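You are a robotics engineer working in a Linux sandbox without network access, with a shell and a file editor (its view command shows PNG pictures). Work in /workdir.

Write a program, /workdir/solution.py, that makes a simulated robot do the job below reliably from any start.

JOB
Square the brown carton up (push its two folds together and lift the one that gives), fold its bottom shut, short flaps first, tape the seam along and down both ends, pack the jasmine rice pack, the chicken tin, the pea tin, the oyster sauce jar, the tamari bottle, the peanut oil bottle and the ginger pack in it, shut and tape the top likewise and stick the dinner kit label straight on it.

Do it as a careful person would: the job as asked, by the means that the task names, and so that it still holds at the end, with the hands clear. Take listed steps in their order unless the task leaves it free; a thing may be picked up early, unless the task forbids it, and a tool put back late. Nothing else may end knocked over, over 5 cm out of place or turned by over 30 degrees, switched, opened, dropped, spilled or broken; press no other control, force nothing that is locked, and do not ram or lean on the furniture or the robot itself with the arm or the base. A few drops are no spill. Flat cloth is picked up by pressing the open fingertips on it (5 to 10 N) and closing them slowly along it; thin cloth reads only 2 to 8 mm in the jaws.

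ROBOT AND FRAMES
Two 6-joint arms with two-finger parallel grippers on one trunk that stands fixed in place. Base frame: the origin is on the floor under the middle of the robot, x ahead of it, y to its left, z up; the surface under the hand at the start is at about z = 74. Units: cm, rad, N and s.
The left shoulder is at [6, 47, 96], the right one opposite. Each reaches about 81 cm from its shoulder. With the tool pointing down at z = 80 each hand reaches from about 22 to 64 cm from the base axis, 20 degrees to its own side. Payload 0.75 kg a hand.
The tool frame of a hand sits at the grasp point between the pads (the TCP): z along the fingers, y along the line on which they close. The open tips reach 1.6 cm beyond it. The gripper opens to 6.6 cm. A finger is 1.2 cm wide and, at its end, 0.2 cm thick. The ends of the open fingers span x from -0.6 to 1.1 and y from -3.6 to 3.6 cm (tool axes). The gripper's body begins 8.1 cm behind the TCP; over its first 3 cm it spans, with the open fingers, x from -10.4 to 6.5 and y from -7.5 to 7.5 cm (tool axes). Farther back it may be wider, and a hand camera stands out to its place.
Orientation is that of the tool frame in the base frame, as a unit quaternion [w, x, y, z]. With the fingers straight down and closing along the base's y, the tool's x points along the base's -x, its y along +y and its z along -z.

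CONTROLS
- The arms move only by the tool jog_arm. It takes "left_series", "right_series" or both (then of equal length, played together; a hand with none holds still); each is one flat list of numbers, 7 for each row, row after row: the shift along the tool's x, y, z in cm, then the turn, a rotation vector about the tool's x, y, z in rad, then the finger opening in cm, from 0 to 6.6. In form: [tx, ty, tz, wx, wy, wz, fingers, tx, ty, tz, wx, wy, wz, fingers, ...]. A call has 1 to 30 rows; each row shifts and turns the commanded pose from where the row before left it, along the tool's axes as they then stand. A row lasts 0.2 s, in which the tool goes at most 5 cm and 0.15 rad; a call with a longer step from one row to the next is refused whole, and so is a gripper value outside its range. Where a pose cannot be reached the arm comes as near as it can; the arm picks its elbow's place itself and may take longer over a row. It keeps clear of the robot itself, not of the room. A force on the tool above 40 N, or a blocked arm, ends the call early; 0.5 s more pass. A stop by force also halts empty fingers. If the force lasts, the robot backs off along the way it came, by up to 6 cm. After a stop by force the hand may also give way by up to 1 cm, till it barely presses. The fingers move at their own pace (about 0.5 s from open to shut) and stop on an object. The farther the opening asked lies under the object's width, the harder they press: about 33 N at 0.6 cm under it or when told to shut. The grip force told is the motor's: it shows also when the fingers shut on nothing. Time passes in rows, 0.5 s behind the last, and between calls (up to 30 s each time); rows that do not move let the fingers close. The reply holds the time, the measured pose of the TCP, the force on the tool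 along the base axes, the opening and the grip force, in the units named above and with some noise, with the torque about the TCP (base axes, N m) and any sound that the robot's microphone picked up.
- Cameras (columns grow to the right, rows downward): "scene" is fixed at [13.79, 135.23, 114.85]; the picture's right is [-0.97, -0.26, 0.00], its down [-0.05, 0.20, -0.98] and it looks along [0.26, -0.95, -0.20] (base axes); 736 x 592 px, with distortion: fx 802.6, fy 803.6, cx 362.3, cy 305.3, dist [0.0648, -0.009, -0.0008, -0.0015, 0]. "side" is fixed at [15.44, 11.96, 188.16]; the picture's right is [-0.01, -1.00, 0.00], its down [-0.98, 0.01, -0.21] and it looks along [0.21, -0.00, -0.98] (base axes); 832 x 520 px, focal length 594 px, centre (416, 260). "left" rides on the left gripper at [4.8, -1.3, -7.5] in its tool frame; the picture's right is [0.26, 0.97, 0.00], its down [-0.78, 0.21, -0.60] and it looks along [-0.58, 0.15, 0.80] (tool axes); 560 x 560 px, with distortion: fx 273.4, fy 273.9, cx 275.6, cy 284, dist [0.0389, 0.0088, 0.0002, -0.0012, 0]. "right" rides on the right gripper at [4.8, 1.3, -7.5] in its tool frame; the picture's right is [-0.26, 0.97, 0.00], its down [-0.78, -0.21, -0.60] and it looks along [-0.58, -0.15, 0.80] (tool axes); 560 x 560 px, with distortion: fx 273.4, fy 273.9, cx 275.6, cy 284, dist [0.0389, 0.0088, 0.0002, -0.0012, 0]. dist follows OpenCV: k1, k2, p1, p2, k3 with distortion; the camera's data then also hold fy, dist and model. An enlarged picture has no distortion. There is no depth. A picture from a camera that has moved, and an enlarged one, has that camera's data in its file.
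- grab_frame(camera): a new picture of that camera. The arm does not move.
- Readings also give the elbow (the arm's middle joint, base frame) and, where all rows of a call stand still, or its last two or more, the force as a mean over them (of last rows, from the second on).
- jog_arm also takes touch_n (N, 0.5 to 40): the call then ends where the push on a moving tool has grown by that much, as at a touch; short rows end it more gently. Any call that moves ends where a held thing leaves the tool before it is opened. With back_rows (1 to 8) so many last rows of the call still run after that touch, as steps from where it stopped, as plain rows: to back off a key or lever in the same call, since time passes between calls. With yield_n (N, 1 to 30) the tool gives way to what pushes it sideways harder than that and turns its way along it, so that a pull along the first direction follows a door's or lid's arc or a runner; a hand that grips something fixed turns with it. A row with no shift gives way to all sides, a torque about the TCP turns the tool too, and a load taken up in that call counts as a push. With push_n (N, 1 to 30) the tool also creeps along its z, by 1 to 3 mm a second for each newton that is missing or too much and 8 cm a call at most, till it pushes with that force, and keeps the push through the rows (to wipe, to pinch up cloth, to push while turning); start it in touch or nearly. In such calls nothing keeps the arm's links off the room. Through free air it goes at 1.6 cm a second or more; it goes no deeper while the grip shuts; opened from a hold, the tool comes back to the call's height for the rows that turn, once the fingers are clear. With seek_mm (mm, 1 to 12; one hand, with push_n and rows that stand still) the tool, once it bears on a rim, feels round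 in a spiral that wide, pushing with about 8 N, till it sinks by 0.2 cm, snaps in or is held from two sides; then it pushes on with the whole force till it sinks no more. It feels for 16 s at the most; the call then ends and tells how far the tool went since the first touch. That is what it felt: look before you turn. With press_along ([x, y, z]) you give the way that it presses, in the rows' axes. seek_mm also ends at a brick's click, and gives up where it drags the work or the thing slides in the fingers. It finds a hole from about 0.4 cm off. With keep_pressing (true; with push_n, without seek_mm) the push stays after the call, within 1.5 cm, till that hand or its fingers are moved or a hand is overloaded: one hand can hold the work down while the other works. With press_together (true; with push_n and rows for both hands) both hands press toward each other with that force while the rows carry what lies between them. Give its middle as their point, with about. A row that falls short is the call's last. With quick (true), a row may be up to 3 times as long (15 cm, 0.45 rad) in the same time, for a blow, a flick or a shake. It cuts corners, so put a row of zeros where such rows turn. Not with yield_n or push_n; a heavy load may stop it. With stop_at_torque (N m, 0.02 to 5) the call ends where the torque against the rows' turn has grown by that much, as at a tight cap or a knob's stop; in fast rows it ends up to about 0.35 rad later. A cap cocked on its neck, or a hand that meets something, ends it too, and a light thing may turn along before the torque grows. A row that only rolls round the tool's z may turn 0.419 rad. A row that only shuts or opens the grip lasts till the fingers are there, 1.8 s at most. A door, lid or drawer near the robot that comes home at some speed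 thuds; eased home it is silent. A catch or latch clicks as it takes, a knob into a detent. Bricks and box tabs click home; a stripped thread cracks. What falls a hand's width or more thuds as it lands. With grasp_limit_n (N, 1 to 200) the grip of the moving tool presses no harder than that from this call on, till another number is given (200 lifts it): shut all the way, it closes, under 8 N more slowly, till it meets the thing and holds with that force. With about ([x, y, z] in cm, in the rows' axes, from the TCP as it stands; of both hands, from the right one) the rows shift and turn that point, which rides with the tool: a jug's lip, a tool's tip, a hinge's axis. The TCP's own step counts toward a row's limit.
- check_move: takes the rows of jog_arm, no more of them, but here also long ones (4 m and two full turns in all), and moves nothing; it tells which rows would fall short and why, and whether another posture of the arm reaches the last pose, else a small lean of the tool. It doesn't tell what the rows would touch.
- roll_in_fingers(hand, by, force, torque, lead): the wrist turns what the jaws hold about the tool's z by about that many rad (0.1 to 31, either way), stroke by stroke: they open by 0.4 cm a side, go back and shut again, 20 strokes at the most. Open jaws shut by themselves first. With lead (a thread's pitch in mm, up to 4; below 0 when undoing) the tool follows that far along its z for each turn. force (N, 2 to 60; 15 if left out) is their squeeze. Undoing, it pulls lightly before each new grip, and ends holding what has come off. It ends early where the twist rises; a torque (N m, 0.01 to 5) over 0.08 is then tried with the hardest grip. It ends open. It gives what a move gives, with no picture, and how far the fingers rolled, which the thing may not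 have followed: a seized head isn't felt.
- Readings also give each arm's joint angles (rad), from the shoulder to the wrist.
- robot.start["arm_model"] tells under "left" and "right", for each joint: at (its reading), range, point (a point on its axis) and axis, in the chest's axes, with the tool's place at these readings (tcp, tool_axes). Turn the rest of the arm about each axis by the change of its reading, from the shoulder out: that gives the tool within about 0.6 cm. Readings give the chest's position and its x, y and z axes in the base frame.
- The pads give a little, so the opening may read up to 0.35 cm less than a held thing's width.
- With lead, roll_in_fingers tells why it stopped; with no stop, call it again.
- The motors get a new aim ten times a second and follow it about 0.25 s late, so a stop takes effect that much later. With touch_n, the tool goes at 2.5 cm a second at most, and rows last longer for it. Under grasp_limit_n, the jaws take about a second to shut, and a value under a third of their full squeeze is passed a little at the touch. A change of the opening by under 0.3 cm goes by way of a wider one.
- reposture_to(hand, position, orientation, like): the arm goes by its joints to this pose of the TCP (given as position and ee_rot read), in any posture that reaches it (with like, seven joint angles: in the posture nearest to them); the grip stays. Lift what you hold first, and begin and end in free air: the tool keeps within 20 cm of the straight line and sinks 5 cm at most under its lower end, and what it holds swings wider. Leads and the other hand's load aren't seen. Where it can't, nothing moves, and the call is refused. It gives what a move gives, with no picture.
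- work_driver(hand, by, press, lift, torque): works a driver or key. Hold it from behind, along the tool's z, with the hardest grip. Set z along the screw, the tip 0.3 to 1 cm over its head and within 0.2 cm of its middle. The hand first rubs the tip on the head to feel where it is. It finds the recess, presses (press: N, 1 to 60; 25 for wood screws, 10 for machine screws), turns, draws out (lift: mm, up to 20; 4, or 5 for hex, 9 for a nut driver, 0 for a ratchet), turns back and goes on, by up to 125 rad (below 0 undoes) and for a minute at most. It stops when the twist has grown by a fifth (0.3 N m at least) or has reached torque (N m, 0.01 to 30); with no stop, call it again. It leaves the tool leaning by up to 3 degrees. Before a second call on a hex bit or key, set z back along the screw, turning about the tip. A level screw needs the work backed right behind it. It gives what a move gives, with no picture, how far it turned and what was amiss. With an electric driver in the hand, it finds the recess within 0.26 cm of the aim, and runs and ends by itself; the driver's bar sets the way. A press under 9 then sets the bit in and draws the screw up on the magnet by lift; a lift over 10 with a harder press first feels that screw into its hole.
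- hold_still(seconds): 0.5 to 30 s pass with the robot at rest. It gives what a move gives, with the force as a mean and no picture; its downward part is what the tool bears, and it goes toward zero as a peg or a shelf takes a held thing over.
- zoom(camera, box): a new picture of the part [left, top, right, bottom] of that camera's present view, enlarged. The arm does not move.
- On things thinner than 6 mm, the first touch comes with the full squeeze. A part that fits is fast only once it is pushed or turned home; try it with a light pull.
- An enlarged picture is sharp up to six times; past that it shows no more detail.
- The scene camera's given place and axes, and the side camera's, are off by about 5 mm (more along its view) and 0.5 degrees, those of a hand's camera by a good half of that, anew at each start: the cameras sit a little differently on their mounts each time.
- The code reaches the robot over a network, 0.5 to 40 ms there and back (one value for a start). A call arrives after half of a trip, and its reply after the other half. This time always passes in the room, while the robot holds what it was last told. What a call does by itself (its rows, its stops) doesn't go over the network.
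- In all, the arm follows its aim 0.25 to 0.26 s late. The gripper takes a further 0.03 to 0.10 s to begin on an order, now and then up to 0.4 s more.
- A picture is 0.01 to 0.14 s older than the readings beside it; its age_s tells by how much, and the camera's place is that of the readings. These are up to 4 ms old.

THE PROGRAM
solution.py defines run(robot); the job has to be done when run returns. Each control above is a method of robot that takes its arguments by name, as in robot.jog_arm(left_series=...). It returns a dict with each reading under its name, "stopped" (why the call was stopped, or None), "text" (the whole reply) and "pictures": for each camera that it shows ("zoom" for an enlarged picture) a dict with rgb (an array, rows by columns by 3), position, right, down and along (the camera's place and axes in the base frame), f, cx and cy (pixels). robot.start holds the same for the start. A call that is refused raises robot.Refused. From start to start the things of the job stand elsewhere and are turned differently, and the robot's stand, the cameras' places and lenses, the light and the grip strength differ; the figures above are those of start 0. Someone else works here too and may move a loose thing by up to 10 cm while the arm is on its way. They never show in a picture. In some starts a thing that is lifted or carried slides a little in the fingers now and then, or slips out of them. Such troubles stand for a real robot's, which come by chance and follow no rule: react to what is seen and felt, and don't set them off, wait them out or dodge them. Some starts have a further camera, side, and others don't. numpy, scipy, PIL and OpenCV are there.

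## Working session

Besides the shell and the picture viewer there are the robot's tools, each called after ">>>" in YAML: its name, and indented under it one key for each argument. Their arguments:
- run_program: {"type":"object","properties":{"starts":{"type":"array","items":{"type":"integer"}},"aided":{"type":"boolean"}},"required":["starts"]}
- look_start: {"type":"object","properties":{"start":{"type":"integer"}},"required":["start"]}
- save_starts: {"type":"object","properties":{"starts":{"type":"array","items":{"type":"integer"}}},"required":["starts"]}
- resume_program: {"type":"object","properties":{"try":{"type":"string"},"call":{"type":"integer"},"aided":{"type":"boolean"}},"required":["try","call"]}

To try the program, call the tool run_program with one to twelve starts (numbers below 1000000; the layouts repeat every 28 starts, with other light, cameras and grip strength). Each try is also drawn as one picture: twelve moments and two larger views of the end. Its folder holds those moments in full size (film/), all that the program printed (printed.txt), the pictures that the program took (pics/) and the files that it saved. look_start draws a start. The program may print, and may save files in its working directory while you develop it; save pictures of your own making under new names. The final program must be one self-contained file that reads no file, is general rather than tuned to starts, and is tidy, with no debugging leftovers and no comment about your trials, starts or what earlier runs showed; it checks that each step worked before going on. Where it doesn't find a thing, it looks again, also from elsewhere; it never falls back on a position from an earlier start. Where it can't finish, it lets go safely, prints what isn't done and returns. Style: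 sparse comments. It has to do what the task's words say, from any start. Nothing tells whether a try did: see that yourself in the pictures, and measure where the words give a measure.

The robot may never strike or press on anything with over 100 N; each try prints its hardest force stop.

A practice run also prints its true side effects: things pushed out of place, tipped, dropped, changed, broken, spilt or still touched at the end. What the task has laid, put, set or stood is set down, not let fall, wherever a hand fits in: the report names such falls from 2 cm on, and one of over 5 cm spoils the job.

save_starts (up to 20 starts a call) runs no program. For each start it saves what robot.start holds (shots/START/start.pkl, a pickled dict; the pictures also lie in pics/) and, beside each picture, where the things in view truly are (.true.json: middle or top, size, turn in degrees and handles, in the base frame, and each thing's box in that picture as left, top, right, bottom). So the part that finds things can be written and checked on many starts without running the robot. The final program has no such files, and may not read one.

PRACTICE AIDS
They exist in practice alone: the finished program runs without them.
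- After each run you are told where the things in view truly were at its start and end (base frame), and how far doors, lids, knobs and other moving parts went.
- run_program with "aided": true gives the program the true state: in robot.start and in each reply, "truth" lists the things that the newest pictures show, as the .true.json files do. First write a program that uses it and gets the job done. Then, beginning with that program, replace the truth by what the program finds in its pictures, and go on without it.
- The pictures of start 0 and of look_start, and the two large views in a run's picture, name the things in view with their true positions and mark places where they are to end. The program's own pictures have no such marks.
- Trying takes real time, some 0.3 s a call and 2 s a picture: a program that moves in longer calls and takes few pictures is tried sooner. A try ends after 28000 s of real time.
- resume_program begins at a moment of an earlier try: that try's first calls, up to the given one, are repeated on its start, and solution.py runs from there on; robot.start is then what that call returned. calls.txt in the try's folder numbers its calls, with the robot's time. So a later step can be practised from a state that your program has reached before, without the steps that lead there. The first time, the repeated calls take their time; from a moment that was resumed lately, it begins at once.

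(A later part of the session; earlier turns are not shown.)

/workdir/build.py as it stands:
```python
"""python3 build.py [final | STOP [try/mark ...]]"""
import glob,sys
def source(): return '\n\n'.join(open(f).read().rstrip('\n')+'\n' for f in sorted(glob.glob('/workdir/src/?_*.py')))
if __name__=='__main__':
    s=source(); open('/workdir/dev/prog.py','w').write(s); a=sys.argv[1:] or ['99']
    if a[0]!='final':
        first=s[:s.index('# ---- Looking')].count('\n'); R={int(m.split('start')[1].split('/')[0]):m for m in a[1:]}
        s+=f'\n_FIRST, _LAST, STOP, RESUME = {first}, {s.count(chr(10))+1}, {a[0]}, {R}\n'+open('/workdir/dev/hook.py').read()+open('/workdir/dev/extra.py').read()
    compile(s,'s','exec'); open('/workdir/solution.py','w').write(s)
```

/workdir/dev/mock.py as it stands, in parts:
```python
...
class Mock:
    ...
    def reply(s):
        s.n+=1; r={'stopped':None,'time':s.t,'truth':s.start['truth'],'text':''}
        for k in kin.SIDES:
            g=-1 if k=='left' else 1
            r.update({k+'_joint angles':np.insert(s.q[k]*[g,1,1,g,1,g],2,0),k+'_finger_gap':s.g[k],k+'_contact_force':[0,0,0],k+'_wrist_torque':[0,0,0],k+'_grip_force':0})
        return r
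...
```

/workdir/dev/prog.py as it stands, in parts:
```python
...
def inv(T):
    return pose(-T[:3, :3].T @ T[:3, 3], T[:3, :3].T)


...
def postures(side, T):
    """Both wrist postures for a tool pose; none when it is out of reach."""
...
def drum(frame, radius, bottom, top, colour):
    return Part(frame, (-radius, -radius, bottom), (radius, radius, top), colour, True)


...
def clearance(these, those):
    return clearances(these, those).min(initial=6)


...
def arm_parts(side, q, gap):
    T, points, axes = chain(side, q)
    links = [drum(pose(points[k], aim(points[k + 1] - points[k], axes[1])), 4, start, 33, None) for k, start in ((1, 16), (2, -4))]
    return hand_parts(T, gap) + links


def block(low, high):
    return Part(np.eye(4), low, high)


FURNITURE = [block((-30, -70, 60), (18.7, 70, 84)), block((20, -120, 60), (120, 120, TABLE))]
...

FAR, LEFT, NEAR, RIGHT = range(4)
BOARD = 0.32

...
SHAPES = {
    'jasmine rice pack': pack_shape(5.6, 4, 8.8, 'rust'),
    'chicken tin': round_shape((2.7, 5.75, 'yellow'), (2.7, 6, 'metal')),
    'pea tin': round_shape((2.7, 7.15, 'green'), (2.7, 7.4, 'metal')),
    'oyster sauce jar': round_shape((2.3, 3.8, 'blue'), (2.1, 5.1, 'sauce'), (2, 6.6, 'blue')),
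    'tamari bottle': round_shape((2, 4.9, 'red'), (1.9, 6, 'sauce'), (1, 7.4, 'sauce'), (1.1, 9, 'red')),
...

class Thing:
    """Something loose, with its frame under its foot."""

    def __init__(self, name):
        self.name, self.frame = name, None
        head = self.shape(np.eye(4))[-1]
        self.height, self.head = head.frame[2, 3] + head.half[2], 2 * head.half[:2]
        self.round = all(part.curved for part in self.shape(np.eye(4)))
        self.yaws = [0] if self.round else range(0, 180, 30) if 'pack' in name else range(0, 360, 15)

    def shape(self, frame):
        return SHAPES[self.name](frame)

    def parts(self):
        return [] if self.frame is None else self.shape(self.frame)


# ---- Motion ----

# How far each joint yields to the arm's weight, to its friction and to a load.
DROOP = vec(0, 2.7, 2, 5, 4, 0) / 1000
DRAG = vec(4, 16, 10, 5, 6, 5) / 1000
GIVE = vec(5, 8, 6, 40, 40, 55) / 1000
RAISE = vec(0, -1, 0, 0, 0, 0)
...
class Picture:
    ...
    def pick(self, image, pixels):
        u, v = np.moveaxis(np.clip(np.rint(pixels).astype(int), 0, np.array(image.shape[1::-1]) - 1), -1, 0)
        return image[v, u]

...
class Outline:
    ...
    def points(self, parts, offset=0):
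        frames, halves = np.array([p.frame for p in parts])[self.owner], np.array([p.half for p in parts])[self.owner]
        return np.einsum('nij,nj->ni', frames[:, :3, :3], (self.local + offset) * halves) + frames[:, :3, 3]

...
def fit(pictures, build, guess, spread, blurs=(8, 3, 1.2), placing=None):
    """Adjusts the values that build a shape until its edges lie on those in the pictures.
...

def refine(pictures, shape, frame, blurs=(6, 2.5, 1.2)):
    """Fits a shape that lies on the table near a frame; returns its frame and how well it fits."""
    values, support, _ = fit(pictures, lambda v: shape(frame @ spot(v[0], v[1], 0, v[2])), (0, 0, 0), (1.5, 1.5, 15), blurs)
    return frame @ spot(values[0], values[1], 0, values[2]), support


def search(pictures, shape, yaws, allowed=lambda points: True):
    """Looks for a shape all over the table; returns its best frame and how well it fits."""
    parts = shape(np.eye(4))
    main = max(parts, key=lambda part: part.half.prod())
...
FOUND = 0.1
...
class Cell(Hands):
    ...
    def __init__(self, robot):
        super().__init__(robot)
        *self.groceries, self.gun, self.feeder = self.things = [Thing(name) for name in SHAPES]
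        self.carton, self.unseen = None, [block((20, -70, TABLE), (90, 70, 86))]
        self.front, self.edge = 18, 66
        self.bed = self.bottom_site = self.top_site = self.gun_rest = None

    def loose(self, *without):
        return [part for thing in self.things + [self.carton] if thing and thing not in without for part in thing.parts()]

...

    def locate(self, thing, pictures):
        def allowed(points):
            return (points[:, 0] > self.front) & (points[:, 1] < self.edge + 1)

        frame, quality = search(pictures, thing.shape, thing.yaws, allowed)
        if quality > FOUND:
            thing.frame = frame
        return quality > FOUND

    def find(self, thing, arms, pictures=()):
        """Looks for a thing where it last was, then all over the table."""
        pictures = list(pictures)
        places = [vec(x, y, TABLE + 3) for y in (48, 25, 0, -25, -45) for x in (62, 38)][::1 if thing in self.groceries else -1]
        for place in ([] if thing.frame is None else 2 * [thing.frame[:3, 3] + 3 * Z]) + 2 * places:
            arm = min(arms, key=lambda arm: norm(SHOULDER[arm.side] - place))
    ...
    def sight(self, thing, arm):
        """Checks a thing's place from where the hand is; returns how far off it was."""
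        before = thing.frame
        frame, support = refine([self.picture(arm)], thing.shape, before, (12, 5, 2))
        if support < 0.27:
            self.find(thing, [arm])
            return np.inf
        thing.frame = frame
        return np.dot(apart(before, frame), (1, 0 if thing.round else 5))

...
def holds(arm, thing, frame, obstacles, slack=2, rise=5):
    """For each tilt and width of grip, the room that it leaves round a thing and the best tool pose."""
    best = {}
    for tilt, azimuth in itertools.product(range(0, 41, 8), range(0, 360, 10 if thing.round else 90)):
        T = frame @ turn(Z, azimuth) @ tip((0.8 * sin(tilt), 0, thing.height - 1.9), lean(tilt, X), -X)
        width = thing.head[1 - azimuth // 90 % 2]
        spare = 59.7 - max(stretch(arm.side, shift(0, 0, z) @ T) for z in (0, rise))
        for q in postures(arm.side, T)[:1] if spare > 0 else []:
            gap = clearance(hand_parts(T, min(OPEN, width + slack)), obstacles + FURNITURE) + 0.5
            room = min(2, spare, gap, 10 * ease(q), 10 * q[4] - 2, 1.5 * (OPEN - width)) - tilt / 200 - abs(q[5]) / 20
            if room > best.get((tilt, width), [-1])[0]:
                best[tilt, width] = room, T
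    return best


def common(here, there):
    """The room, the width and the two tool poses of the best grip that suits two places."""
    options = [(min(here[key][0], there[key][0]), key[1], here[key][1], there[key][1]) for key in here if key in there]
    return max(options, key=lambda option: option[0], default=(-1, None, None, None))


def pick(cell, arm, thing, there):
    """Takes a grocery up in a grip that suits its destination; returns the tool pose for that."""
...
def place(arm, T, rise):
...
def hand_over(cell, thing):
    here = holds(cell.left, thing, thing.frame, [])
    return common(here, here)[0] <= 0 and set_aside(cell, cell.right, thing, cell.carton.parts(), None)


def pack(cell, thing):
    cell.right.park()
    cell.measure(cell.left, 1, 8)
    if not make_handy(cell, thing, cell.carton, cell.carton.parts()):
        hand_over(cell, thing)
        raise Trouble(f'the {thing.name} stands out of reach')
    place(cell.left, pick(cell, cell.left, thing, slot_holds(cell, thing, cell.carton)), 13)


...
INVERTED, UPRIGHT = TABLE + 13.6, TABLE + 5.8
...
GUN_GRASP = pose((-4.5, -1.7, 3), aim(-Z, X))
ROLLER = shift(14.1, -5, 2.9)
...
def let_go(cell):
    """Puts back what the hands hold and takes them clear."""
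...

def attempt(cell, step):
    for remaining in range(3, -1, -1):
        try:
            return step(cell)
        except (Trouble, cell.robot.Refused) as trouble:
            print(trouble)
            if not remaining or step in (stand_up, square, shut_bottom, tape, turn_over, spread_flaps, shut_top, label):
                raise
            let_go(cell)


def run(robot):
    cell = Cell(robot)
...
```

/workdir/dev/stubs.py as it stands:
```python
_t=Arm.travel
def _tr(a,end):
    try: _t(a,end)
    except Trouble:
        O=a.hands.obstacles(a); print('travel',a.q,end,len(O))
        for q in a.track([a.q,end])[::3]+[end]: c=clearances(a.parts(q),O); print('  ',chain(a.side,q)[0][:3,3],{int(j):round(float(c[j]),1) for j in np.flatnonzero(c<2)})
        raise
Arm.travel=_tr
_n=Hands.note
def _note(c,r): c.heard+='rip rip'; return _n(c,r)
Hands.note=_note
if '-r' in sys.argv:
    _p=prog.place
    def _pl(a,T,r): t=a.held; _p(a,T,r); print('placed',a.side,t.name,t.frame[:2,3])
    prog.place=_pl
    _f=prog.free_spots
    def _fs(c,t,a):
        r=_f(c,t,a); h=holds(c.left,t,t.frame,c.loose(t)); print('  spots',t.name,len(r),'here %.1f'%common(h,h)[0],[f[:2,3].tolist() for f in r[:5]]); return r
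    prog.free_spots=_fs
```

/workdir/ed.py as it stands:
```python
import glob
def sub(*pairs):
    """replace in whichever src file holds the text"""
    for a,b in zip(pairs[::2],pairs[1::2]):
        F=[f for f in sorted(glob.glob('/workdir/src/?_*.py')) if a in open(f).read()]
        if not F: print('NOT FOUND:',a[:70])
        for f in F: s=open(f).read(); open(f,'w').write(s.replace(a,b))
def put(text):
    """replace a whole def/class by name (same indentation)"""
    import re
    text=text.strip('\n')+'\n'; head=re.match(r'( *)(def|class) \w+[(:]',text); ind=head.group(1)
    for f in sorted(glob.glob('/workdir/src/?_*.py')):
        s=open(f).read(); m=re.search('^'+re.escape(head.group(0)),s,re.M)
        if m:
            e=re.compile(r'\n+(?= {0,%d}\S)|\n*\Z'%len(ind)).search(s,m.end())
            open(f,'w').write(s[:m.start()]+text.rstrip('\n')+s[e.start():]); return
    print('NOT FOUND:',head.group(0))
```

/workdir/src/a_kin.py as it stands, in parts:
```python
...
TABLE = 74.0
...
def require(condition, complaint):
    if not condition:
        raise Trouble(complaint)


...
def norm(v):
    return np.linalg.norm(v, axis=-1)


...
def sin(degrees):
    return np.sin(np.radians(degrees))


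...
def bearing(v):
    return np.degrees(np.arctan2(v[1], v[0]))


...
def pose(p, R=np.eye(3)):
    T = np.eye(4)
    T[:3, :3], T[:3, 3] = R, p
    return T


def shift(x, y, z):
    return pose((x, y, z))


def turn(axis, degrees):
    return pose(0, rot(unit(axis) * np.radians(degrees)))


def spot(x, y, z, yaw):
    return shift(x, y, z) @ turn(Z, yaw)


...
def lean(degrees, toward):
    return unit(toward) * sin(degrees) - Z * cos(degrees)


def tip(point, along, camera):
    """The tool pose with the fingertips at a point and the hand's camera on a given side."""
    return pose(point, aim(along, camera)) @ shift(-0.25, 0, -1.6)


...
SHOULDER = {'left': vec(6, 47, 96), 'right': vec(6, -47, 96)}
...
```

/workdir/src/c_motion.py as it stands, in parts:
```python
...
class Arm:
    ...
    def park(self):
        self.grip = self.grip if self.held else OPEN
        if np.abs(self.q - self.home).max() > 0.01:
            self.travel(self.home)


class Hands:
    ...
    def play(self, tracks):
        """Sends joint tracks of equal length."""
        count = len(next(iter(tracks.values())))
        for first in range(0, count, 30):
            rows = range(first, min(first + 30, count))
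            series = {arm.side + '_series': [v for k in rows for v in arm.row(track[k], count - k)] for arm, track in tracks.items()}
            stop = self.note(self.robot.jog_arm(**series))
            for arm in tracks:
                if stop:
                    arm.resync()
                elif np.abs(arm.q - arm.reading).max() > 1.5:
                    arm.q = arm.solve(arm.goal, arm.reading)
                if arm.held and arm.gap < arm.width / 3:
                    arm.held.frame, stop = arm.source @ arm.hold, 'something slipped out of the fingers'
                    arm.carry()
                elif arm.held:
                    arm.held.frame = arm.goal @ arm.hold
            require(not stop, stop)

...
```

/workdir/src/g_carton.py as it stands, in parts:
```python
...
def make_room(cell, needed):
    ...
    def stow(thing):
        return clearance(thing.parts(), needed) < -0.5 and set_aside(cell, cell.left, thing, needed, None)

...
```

View /workdir/v/a.jpg

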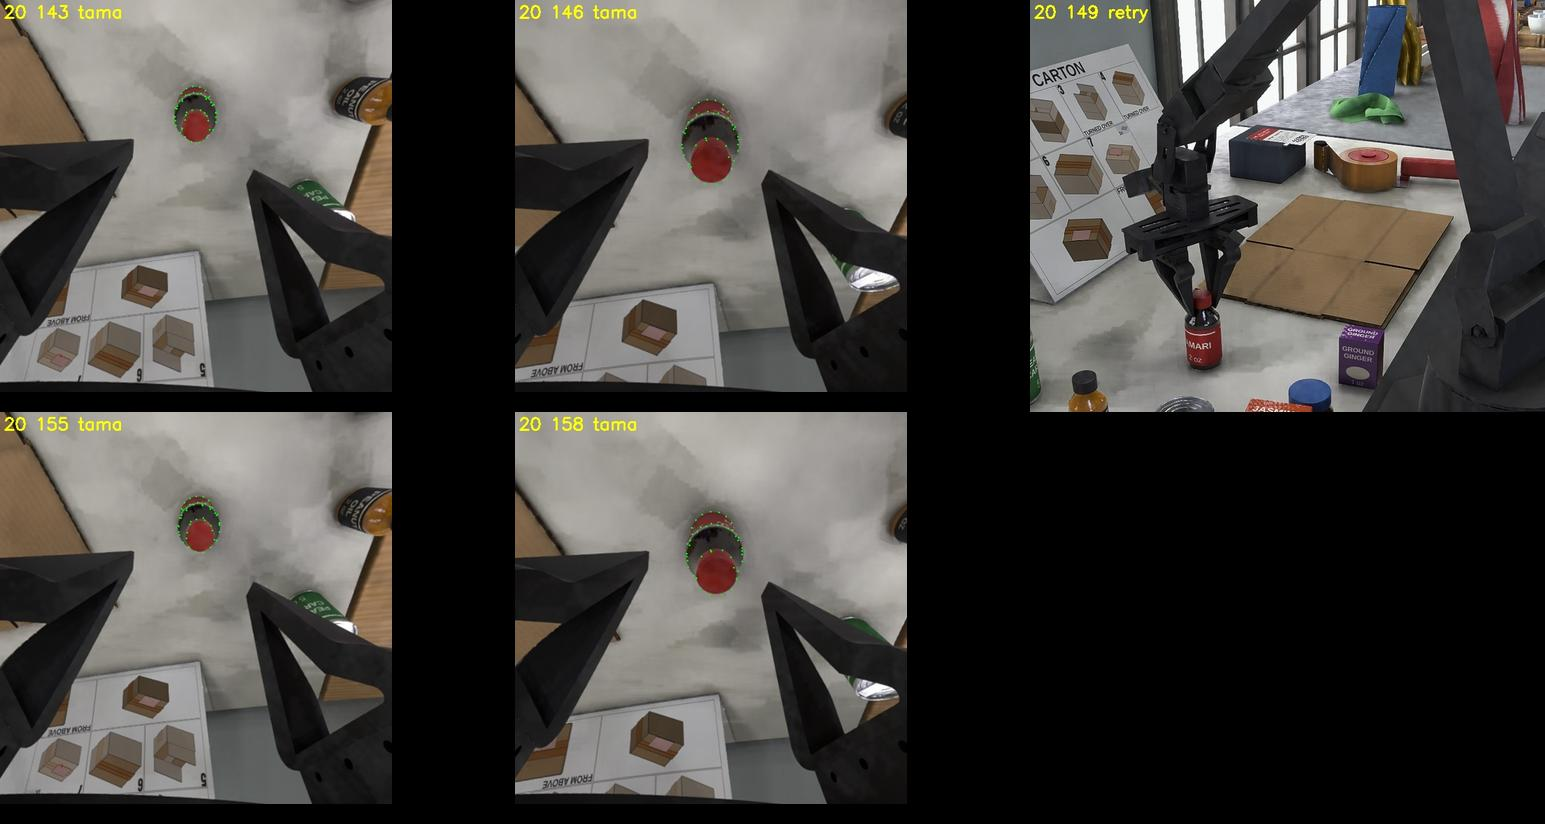

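```bash
cd /workdir; cat > /tmp/e.py <<'EOF'
import sys; sys.path.insert(0,'/workdir')
from ed import *
put('''
class Thing:
    """Something loose, with its frame under its foot."""

    def __init__(self, name):
        self.name, self.frame, self.lost = name, None, False
        parts = self.shape(np.eye(4))
        self.height, self.head = parts[-1].frame[2, 3] + parts[-1].half[2], 2 * parts[-1].half[:2]
        self.round = all(part.curved for part in parts)
        self.yaws = [0] if self.round else range(0, 180, 30) if len(parts) == 1 else range(0, 360, 15)
        self.fallen_yaws = range(-110, 70 if len(parts) < 3 else 250, 20)
        self.sides = [shift(self.height / 2, 0, parts[0].half[k]) @ turn(Y, -90) @ turn(Z, 90 * k) for k in range(2 - self.round)]

    @property
    def fallen(self):
        return self.frame is not None and self.frame[2, 2] < 0.5

    def shape(self, frame):
        return SHAPES[self.name](frame)

    def parts(self):
        return [] if self.frame is None else self.shape(self.frame)
''')
put('''
def refine(pictures, shape, frame, blurs=(6, 2.5, 1.2)):
    """Fits a shape that lies on the table near a frame; returns its frame and how well it fits."""
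    def moved(v):
        return spot(*frame[:3, 3] + (v[0], v[1], 0), v[2]) @ pose(0, frame[:3, :3])

    values, support, _ = fit(pictures, lambda v: shape(moved(v)), (0, 0, 0), (1.5, 1.5, 15), blurs)
    return moved(values), support
''')
put('''
    def locate(self, thing, pictures):
        def allowed(points):
            return (points[:, 0] > self.front) & (points[:, 1] < self.edge + 1)

        frame, quality = search(pictures, thing.shape, thing.yaws, allowed)
        for side in thing.sides if thing in self.groceries and thing.frame is not None else []:
            other, rating = search(pictures, lambda T: thing.shape(T @ side), thing.fallen_yaws, allowed)
            if 0.85 * rating > quality:
                frame, quality = other @ side, 0.85 * rating
        if quality > FOUND:
            thing.frame, thing.lost = frame, False
        return quality > FOUND
''')
sub("(1, 0 if thing.round else 5))", "(1, 0 if thing.round and not thing.fallen else 5))",
"""                    arm.held.frame, stop = arm.source @ arm.hold, 'something slipped out of the fingers'
""", """                    arm.held.frame = pose((arm.goal - arm.source)[:3, 3] * (0.7, 0.7, 0)) @ arm.source @ arm.hold
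                    arm.held.lost, stop = True, 'something slipped out of the fingers'
""",
"""    for tilt, azimuth in itertools.product(range(0, 41, 8), range(0, 360, 10 if thing.round else 90)):
        T = frame @ turn(Z, azimuth) @ tip((0.8 * sin(tilt), 0, thing.height - 1.9), lean(tilt, X), -X)
""", """    for tilt, azimuth in itertools.product(range(0, 90 if thing.fallen else 41, 8), range(0, 360, 10 if thing.round else 90)):
        T = frame @ turn(Z, azimuth) @ tip((0.8 * sin(tilt), 0, thing.height - min(1.9, 0.66 * thing.head[0])), lean(tilt, X), -X)
""")
put('''
def free_spots(cell, thing, avoid, rest):
    """Places on the table for a grocery, from the left edge inward."""
    others, rated, foot = cell.loose(thing, cell.carton), [], thing.parts()[0]
    radius = thing.height / 2 if rest[2, 2] < 0.5 else foot.half[0] if foot.curved else 0.9 * norm(foot.half[:2])
    for x, y in itertools.product(np.arange(cell.front + 4.5, 62, 1.5), np.arange(min(cell.edge - 4, 54), -15, -1.5)):
        body = [drum(shift(x, y, TABLE), radius, 0, thing.height, None)]
        gap = clearance(body, others)
        if gap > 1.3 and clearance(body, avoid) > 0:
            rated.append((2 * min(gap, 2.5) + y / 3 - x / 12, x, y))
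    return [shift(x, y, TABLE) for _, x, y in sorted(rated, reverse=True)]
''')
put('''
def set_aside(cell, arm, thing, avoid, onward=None, rest=np.eye(4)):
    """Puts a grocery on a free spot from which the left hand can take it on; False if there is none."""
    obstacles = cell.loose(thing)
    here = holds(arm, thing, thing.frame, obstacles)
    spots = free_spots(cell, thing, avoid, rest)
    for need in (0.8, 0):
        for ground in spots if common(here, here)[0] > need else []:
            outward = [bearing(ground[:3, 3] - SHOULDER[side]) for side in ('left', arm.side)]
            for frame in [ground @ turn(Z, yaw) @ rest for yaw in np.linspace(*outward, 1 if thing.round or arm is cell.left else 3)]:
                there = holds(arm, thing, frame, obstacles)
                later = there if arm is cell.left else holds(cell.left, thing, frame, obstacles)
                if min(common(here, there)[0], common(later, onward or later)[0]) > need:
                    cell.other(arm).park()
                    place(arm, pick(cell, arm, thing, there), 5)
                    return True
    return False
''')
sub("cell.carton.parts(), None)", "cell.carton.parts())", "thing, needed, None)", "thing, needed)",
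"def pack(cell, thing):", '''def stand_again(cell, thing):
    """Stands a fallen grocery up, if need be after laying it where that can be done."""
    for _ in range(3):
        if thing.fallen:
            moves = itertools.product((np.eye(4), *thing.sides), cell.arms)
            require(any(set_aside(cell, arm, thing, cell.carton.parts(), None, rest) for rest, arm in moves), f'the {thing.name} lies out of reach')


def pack(cell, thing):''')
put('''
def attempt(cell, step):
    for remaining in range(4, -1, -1):
        try:
            gather(cell)
            return step(cell)
        except (Trouble, cell.robot.Refused) as trouble:
            print(trouble)
            if not remaining or step in (stand_up, square, shut_bottom, tape, turn_over, spread_flaps, shut_top, label):
                raise
            let_go(cell)
''')
sub("def attempt(cell, step):", '''def gather(cell):
    """Finds what has slipped out of the fingers and stands up what has fallen over."""
    for thing in cell.things:
        if thing.lost:
            cell.unseen = [UNSEEN]
            cell.find(thing, cell.arms)
            cell.unseen = []
    for thing in cell.groceries:
        stand_again(cell, thing)


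def attempt(cell, step):''',
"None, [block((20, -70, TABLE), (90, 70, 86))]", "None, [UNSEEN]",
"\nFAR, LEFT, NEAR, RIGHT", "UNSEEN = block((20, -70, TABLE), (90, 70, 86))\n\nFAR, LEFT, NEAR, RIGHT")
EOF
python3 /tmp/e.py; sed -i "s/k+'_grip_force':0/k+'_grip_force':21/" dev/mock.py; cat dev/vt.py | head -40; python3 build.py; cd dev; time python3 dry2.py -v 7 26
```

```text
"""offline vision test helpers"""
import sys,pickle,time,os; sys.path[:0]=['/workdir','/workdir/dev']
import build; open('/workdir/dev/prog.py','w').write(build.source())
from prog import *
np.set_printoptions(precision=2,suppress=True,linewidth=200)
class A:
    gap=6.6
    def __init__(s,side): s.side=side; s.errors=np.zeros(18)
    def offset(s,q,e): return np.radians(e[:6]+e[6:12]*weight_torques(s.side,q))
def survey(s,errors=None):
    D,T=pickle.load(open(f'/workdir/data/survey{s}.pkl','rb')); arms={k:A(k) for k in SIDES}; P=[]
    if errors is not None: arms['left'].errors,arms['right'].errors=errors[:18],errors[18:36]
    for k,d,q in D:
        arms[k].reading=q[k]; o=SIDES[k=='left']; P.append(Picture(d,arms[k],arm_parts(o,q[o],6.6)))
    return P,T
def draw(p,parts,im=None,col=(0,255,0)):
    im=p.rgb.copy() if im is None else im
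    for u in Outline(p,parts,2).pixels: im[tuple(np.clip(np.rint(u[::-1]).astype(int),0,559))]=col
    return im
def crop(p,im,at,size,out=240):
    u=p.project(np.array(at)); r=max(10,p.focal[0]*size/norm(at-p.place[:3,3])); M=np.array([[out/2/r,0,out/2-u[0]*out/2/r],[0,out/2/r,out/2-u[1]*out/2/r]])
    return cv2.warpAffine(im,M,(out,out),flags=cv2.INTER_LINEAR)
def sheet(ims,cols,f='/workdir/v/a.jpg'):
    ims=ims+[ims[0]*0]*(-len(ims)%cols); cv2.imwrite(f,np.vstack([np.hstack(ims[i:i+cols]) for i in range(0,len(ims),cols)])[...,::-1],[1,92])
STARTS=(1,9,14,15,16,20,21,25)
def tpose(T,n): t=T[n]; return spot(*t['centre'][:2],74,t['yaw']+90*('label' in n))
import prog,glob
class U(pickle.Unpickler):
    def persistent_load(s,n): return getattr(prog,n,None)
def _pset(p,d): vars(p).update(d,rgb=np.ascontiguousarray(cv2.imdecode(d['rgb'],1)[...,::-1]),clear=cv2.imdecode(d['clear'],0))
Picture.__setstate__=_pset
def load(f): return U(open(f if f[0]=='/' else f'/workdir/runs/{f}.pk','rb')).load()
def pics(run,word=''): return [p for p in map(load,sorted(glob.glob(f'/workdir/runs/{run}/p[0-9]*.pk'))) if word in p.where]
def small(im,n=330): return cv2.resize(im,(n,n),interpolation=cv2.INTER_AREA)
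eye [  6.5  -13.55  18.37]
eye [ 19.78 -18.    11.13]
eye [-27.59  11.15  11.29]
eye [ -1.49 -14.95  18.38]
eye [ 20.07 -17.78  10.7 ]
eye [-26.62   0.81  16.73]
7: 5 83 19 28 21[stand it up plat -2.2 [1343, 497]] 19 79 107 0 32 31 25 28[pack the chicken tin thing -0.1 [1739, 1195]] 28 19 18 19 21 50 114[tape the top plat -1.9 [1654, 1623]] 64[stick the label on hh -0.3 [1714, 497]] | 809s 433 calls 58 pics cpu 19
eye [  6.45 -13.39  18.35]
eye [ 19.79 -17.9   11.26]
eye [-27.68  11.13  10.3 ]
eye [ -1.37 -14.93  18.24]
eye [ 20.16 -17.74  10.77]
eye [-26.74   0.86  15.6 ]
26: 4 62 18 25 21[stand it up plat -2.1 [1343, 497]] 20 79 105 0 32 31 22 23[pack the chicken tin thing -1.2 [1739, 1195]] 30[pack the pea tin thing -0.1 [1739, 1195]] 20 20 22[pack the peanut oil bottle thing -0.1 [1739, 1195]] 21 50 111[tape the top plat -2.2 [1654, 1623]] 63[stick the label on hh -0.8 [1714, 497]] | 780s 408 calls 54 pics cpu 20
real	0m39.552s
user	0m39.274s
sys	0m0.084s
```

```bash
cd /workdir; sed -n '1343p;1654p;1714p' dev/prog.py; cat > /tmp/t.py <<'EOF'
import sys; sys.path.insert(0,'/workdir/dev')
from vt import *
top=spot(39,-1,UPRIGHT+5.6,-25)
def roller(x,z,a,y=0): return top @ pose((x, y, z), np.column_stack([-Z, X, -Y])) @ turn(Z, a) @ inv(inv(GUN_GRASP) @ ROLLER)
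for s in [(-13.5,.8,10),(-14.2,-.3,74),(-12.3,-1,72),(-12.3,-3.2,64),(-12.3,-5.5,54),(-14,-5,52),(-16,-5,30),(-17,-5,15),(-18,5,15)]:
    T=roller(*s); q=postures('right',T); print(s,T[:3,3],[ (np.round(p,2),round(clearance(arm_parts('right',p,2),FURNITURE[:1]),1)) for p in q[:1]], [round(clearance([p],FURNITURE[:1]),1) for p in arm_parts('right',q[0],2)[8:]])
EOF
python3 /tmp/t.py
```

```text
    arm.move(*way, speed=8)
        if roll(6 * X, *[near(-12.3, z, y) for z in (-1, -3.2, -5.5)]):
    right.move(*laying((-3.6, 1)), speed=2)
(-13.5, 0.8, 10) [ 27.23   5.15 103.91] [(array([ 1.21,  0.26,  2.01, -3.02,  0.71,  2.88]), np.float64(6.0))] [np.float64(6.0), np.float64(6.0), np.float64(6.0), np.float64(6.0), np.float64(6.0), np.float64(6.0)]
(-14.2, -0.3, 74) [12.05 12.23 93.07] [(array([ 1.63,  0.64,  1.84, -2.54,  0.99,  1.49]), np.float64(1.0))] [np.float64(1.0), np.float64(3.6), np.float64(5.7), np.float64(5.1), np.float64(6.0), np.float64(4.2)]
(-12.3, -1, 72) [14.03 11.3  92.92] [(array([ 1.58,  0.62,  1.88, -2.6 ,  1.  ,  1.57]), np.float64(0.9))] [np.float64(0.9), np.float64(3.3), np.float64(5.5), np.float64(4.9), np.float64(6.0), np.float64(4.1)]
(-12.3, -3.2, 64) [15.24 10.74 92.79] [(array([ 1.55,  0.61,  1.91, -2.64,  1.01,  1.74]), np.float64(0.7))] [np.float64(0.7), np.float64(2.4), np.float64(5.0), np.float64(4.8), np.float64(6.0), np.float64(4.0)]
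(-12.3, -5.5, 54) [17.11  9.87 92.8 ] [(array([ 1.5 ,  0.6 ,  1.94, -2.7 ,  1.01,  1.96]), np.float64(1.0))] [np.float64(1.0), np.float64(1.6), np.float64(4.7), np.float64(4.8), np.float64(6.0), np.float64(4.1)]
(-14, -5, 52) [15.98 10.4  93.71] [(array([ 1.53,  0.58,  1.92, -2.66,  0.99,  1.95]), np.float64(2.0))] [np.float64(2.0), np.float64(2.3), np.float64(5.6), np.float64(5.7), np.float64(6.0), np.float64(4.9)]
(-16, -5, 30) [19.46  8.77 97.12] [(array([ 1.44,  0.46,  1.98, -2.75,  0.91,  2.37]), np.float64(4.9))] [np.float64(6.0), np.float64(4.9), np.float64(6.0), np.float64(6.0), np.float64(6.0), np.float64(6.0)]
(-17, -5, 15) [22.65  7.28 98.06] [(array([ 1.35,  0.42,  2.02, -2.87,  0.89,  2.7 ]), np.float64(5.9))] [np.float64(6.0), np.float64(5.9), np.float64(6.0), np.float64(6.0), np.float64(6.0), np.float64(6.0)]
(-18, 5, 15) [ 21.75   7.71 108.06] [(array([ 1.37,  0.21,  1.93, -2.71,  0.61,  2.52]), np.float64(6.0))] [np.float64(6.0), np.float64(6.0), np.float64(6.0), np.float64(6.0), np.float64(6.0), np.float64(6.0)]
```

```bash
cd /workdir; python3 -c "
from ed import *
sub('> 92.8)','> 93.2)')"; python3 build.py
```

```text
(no output)
```

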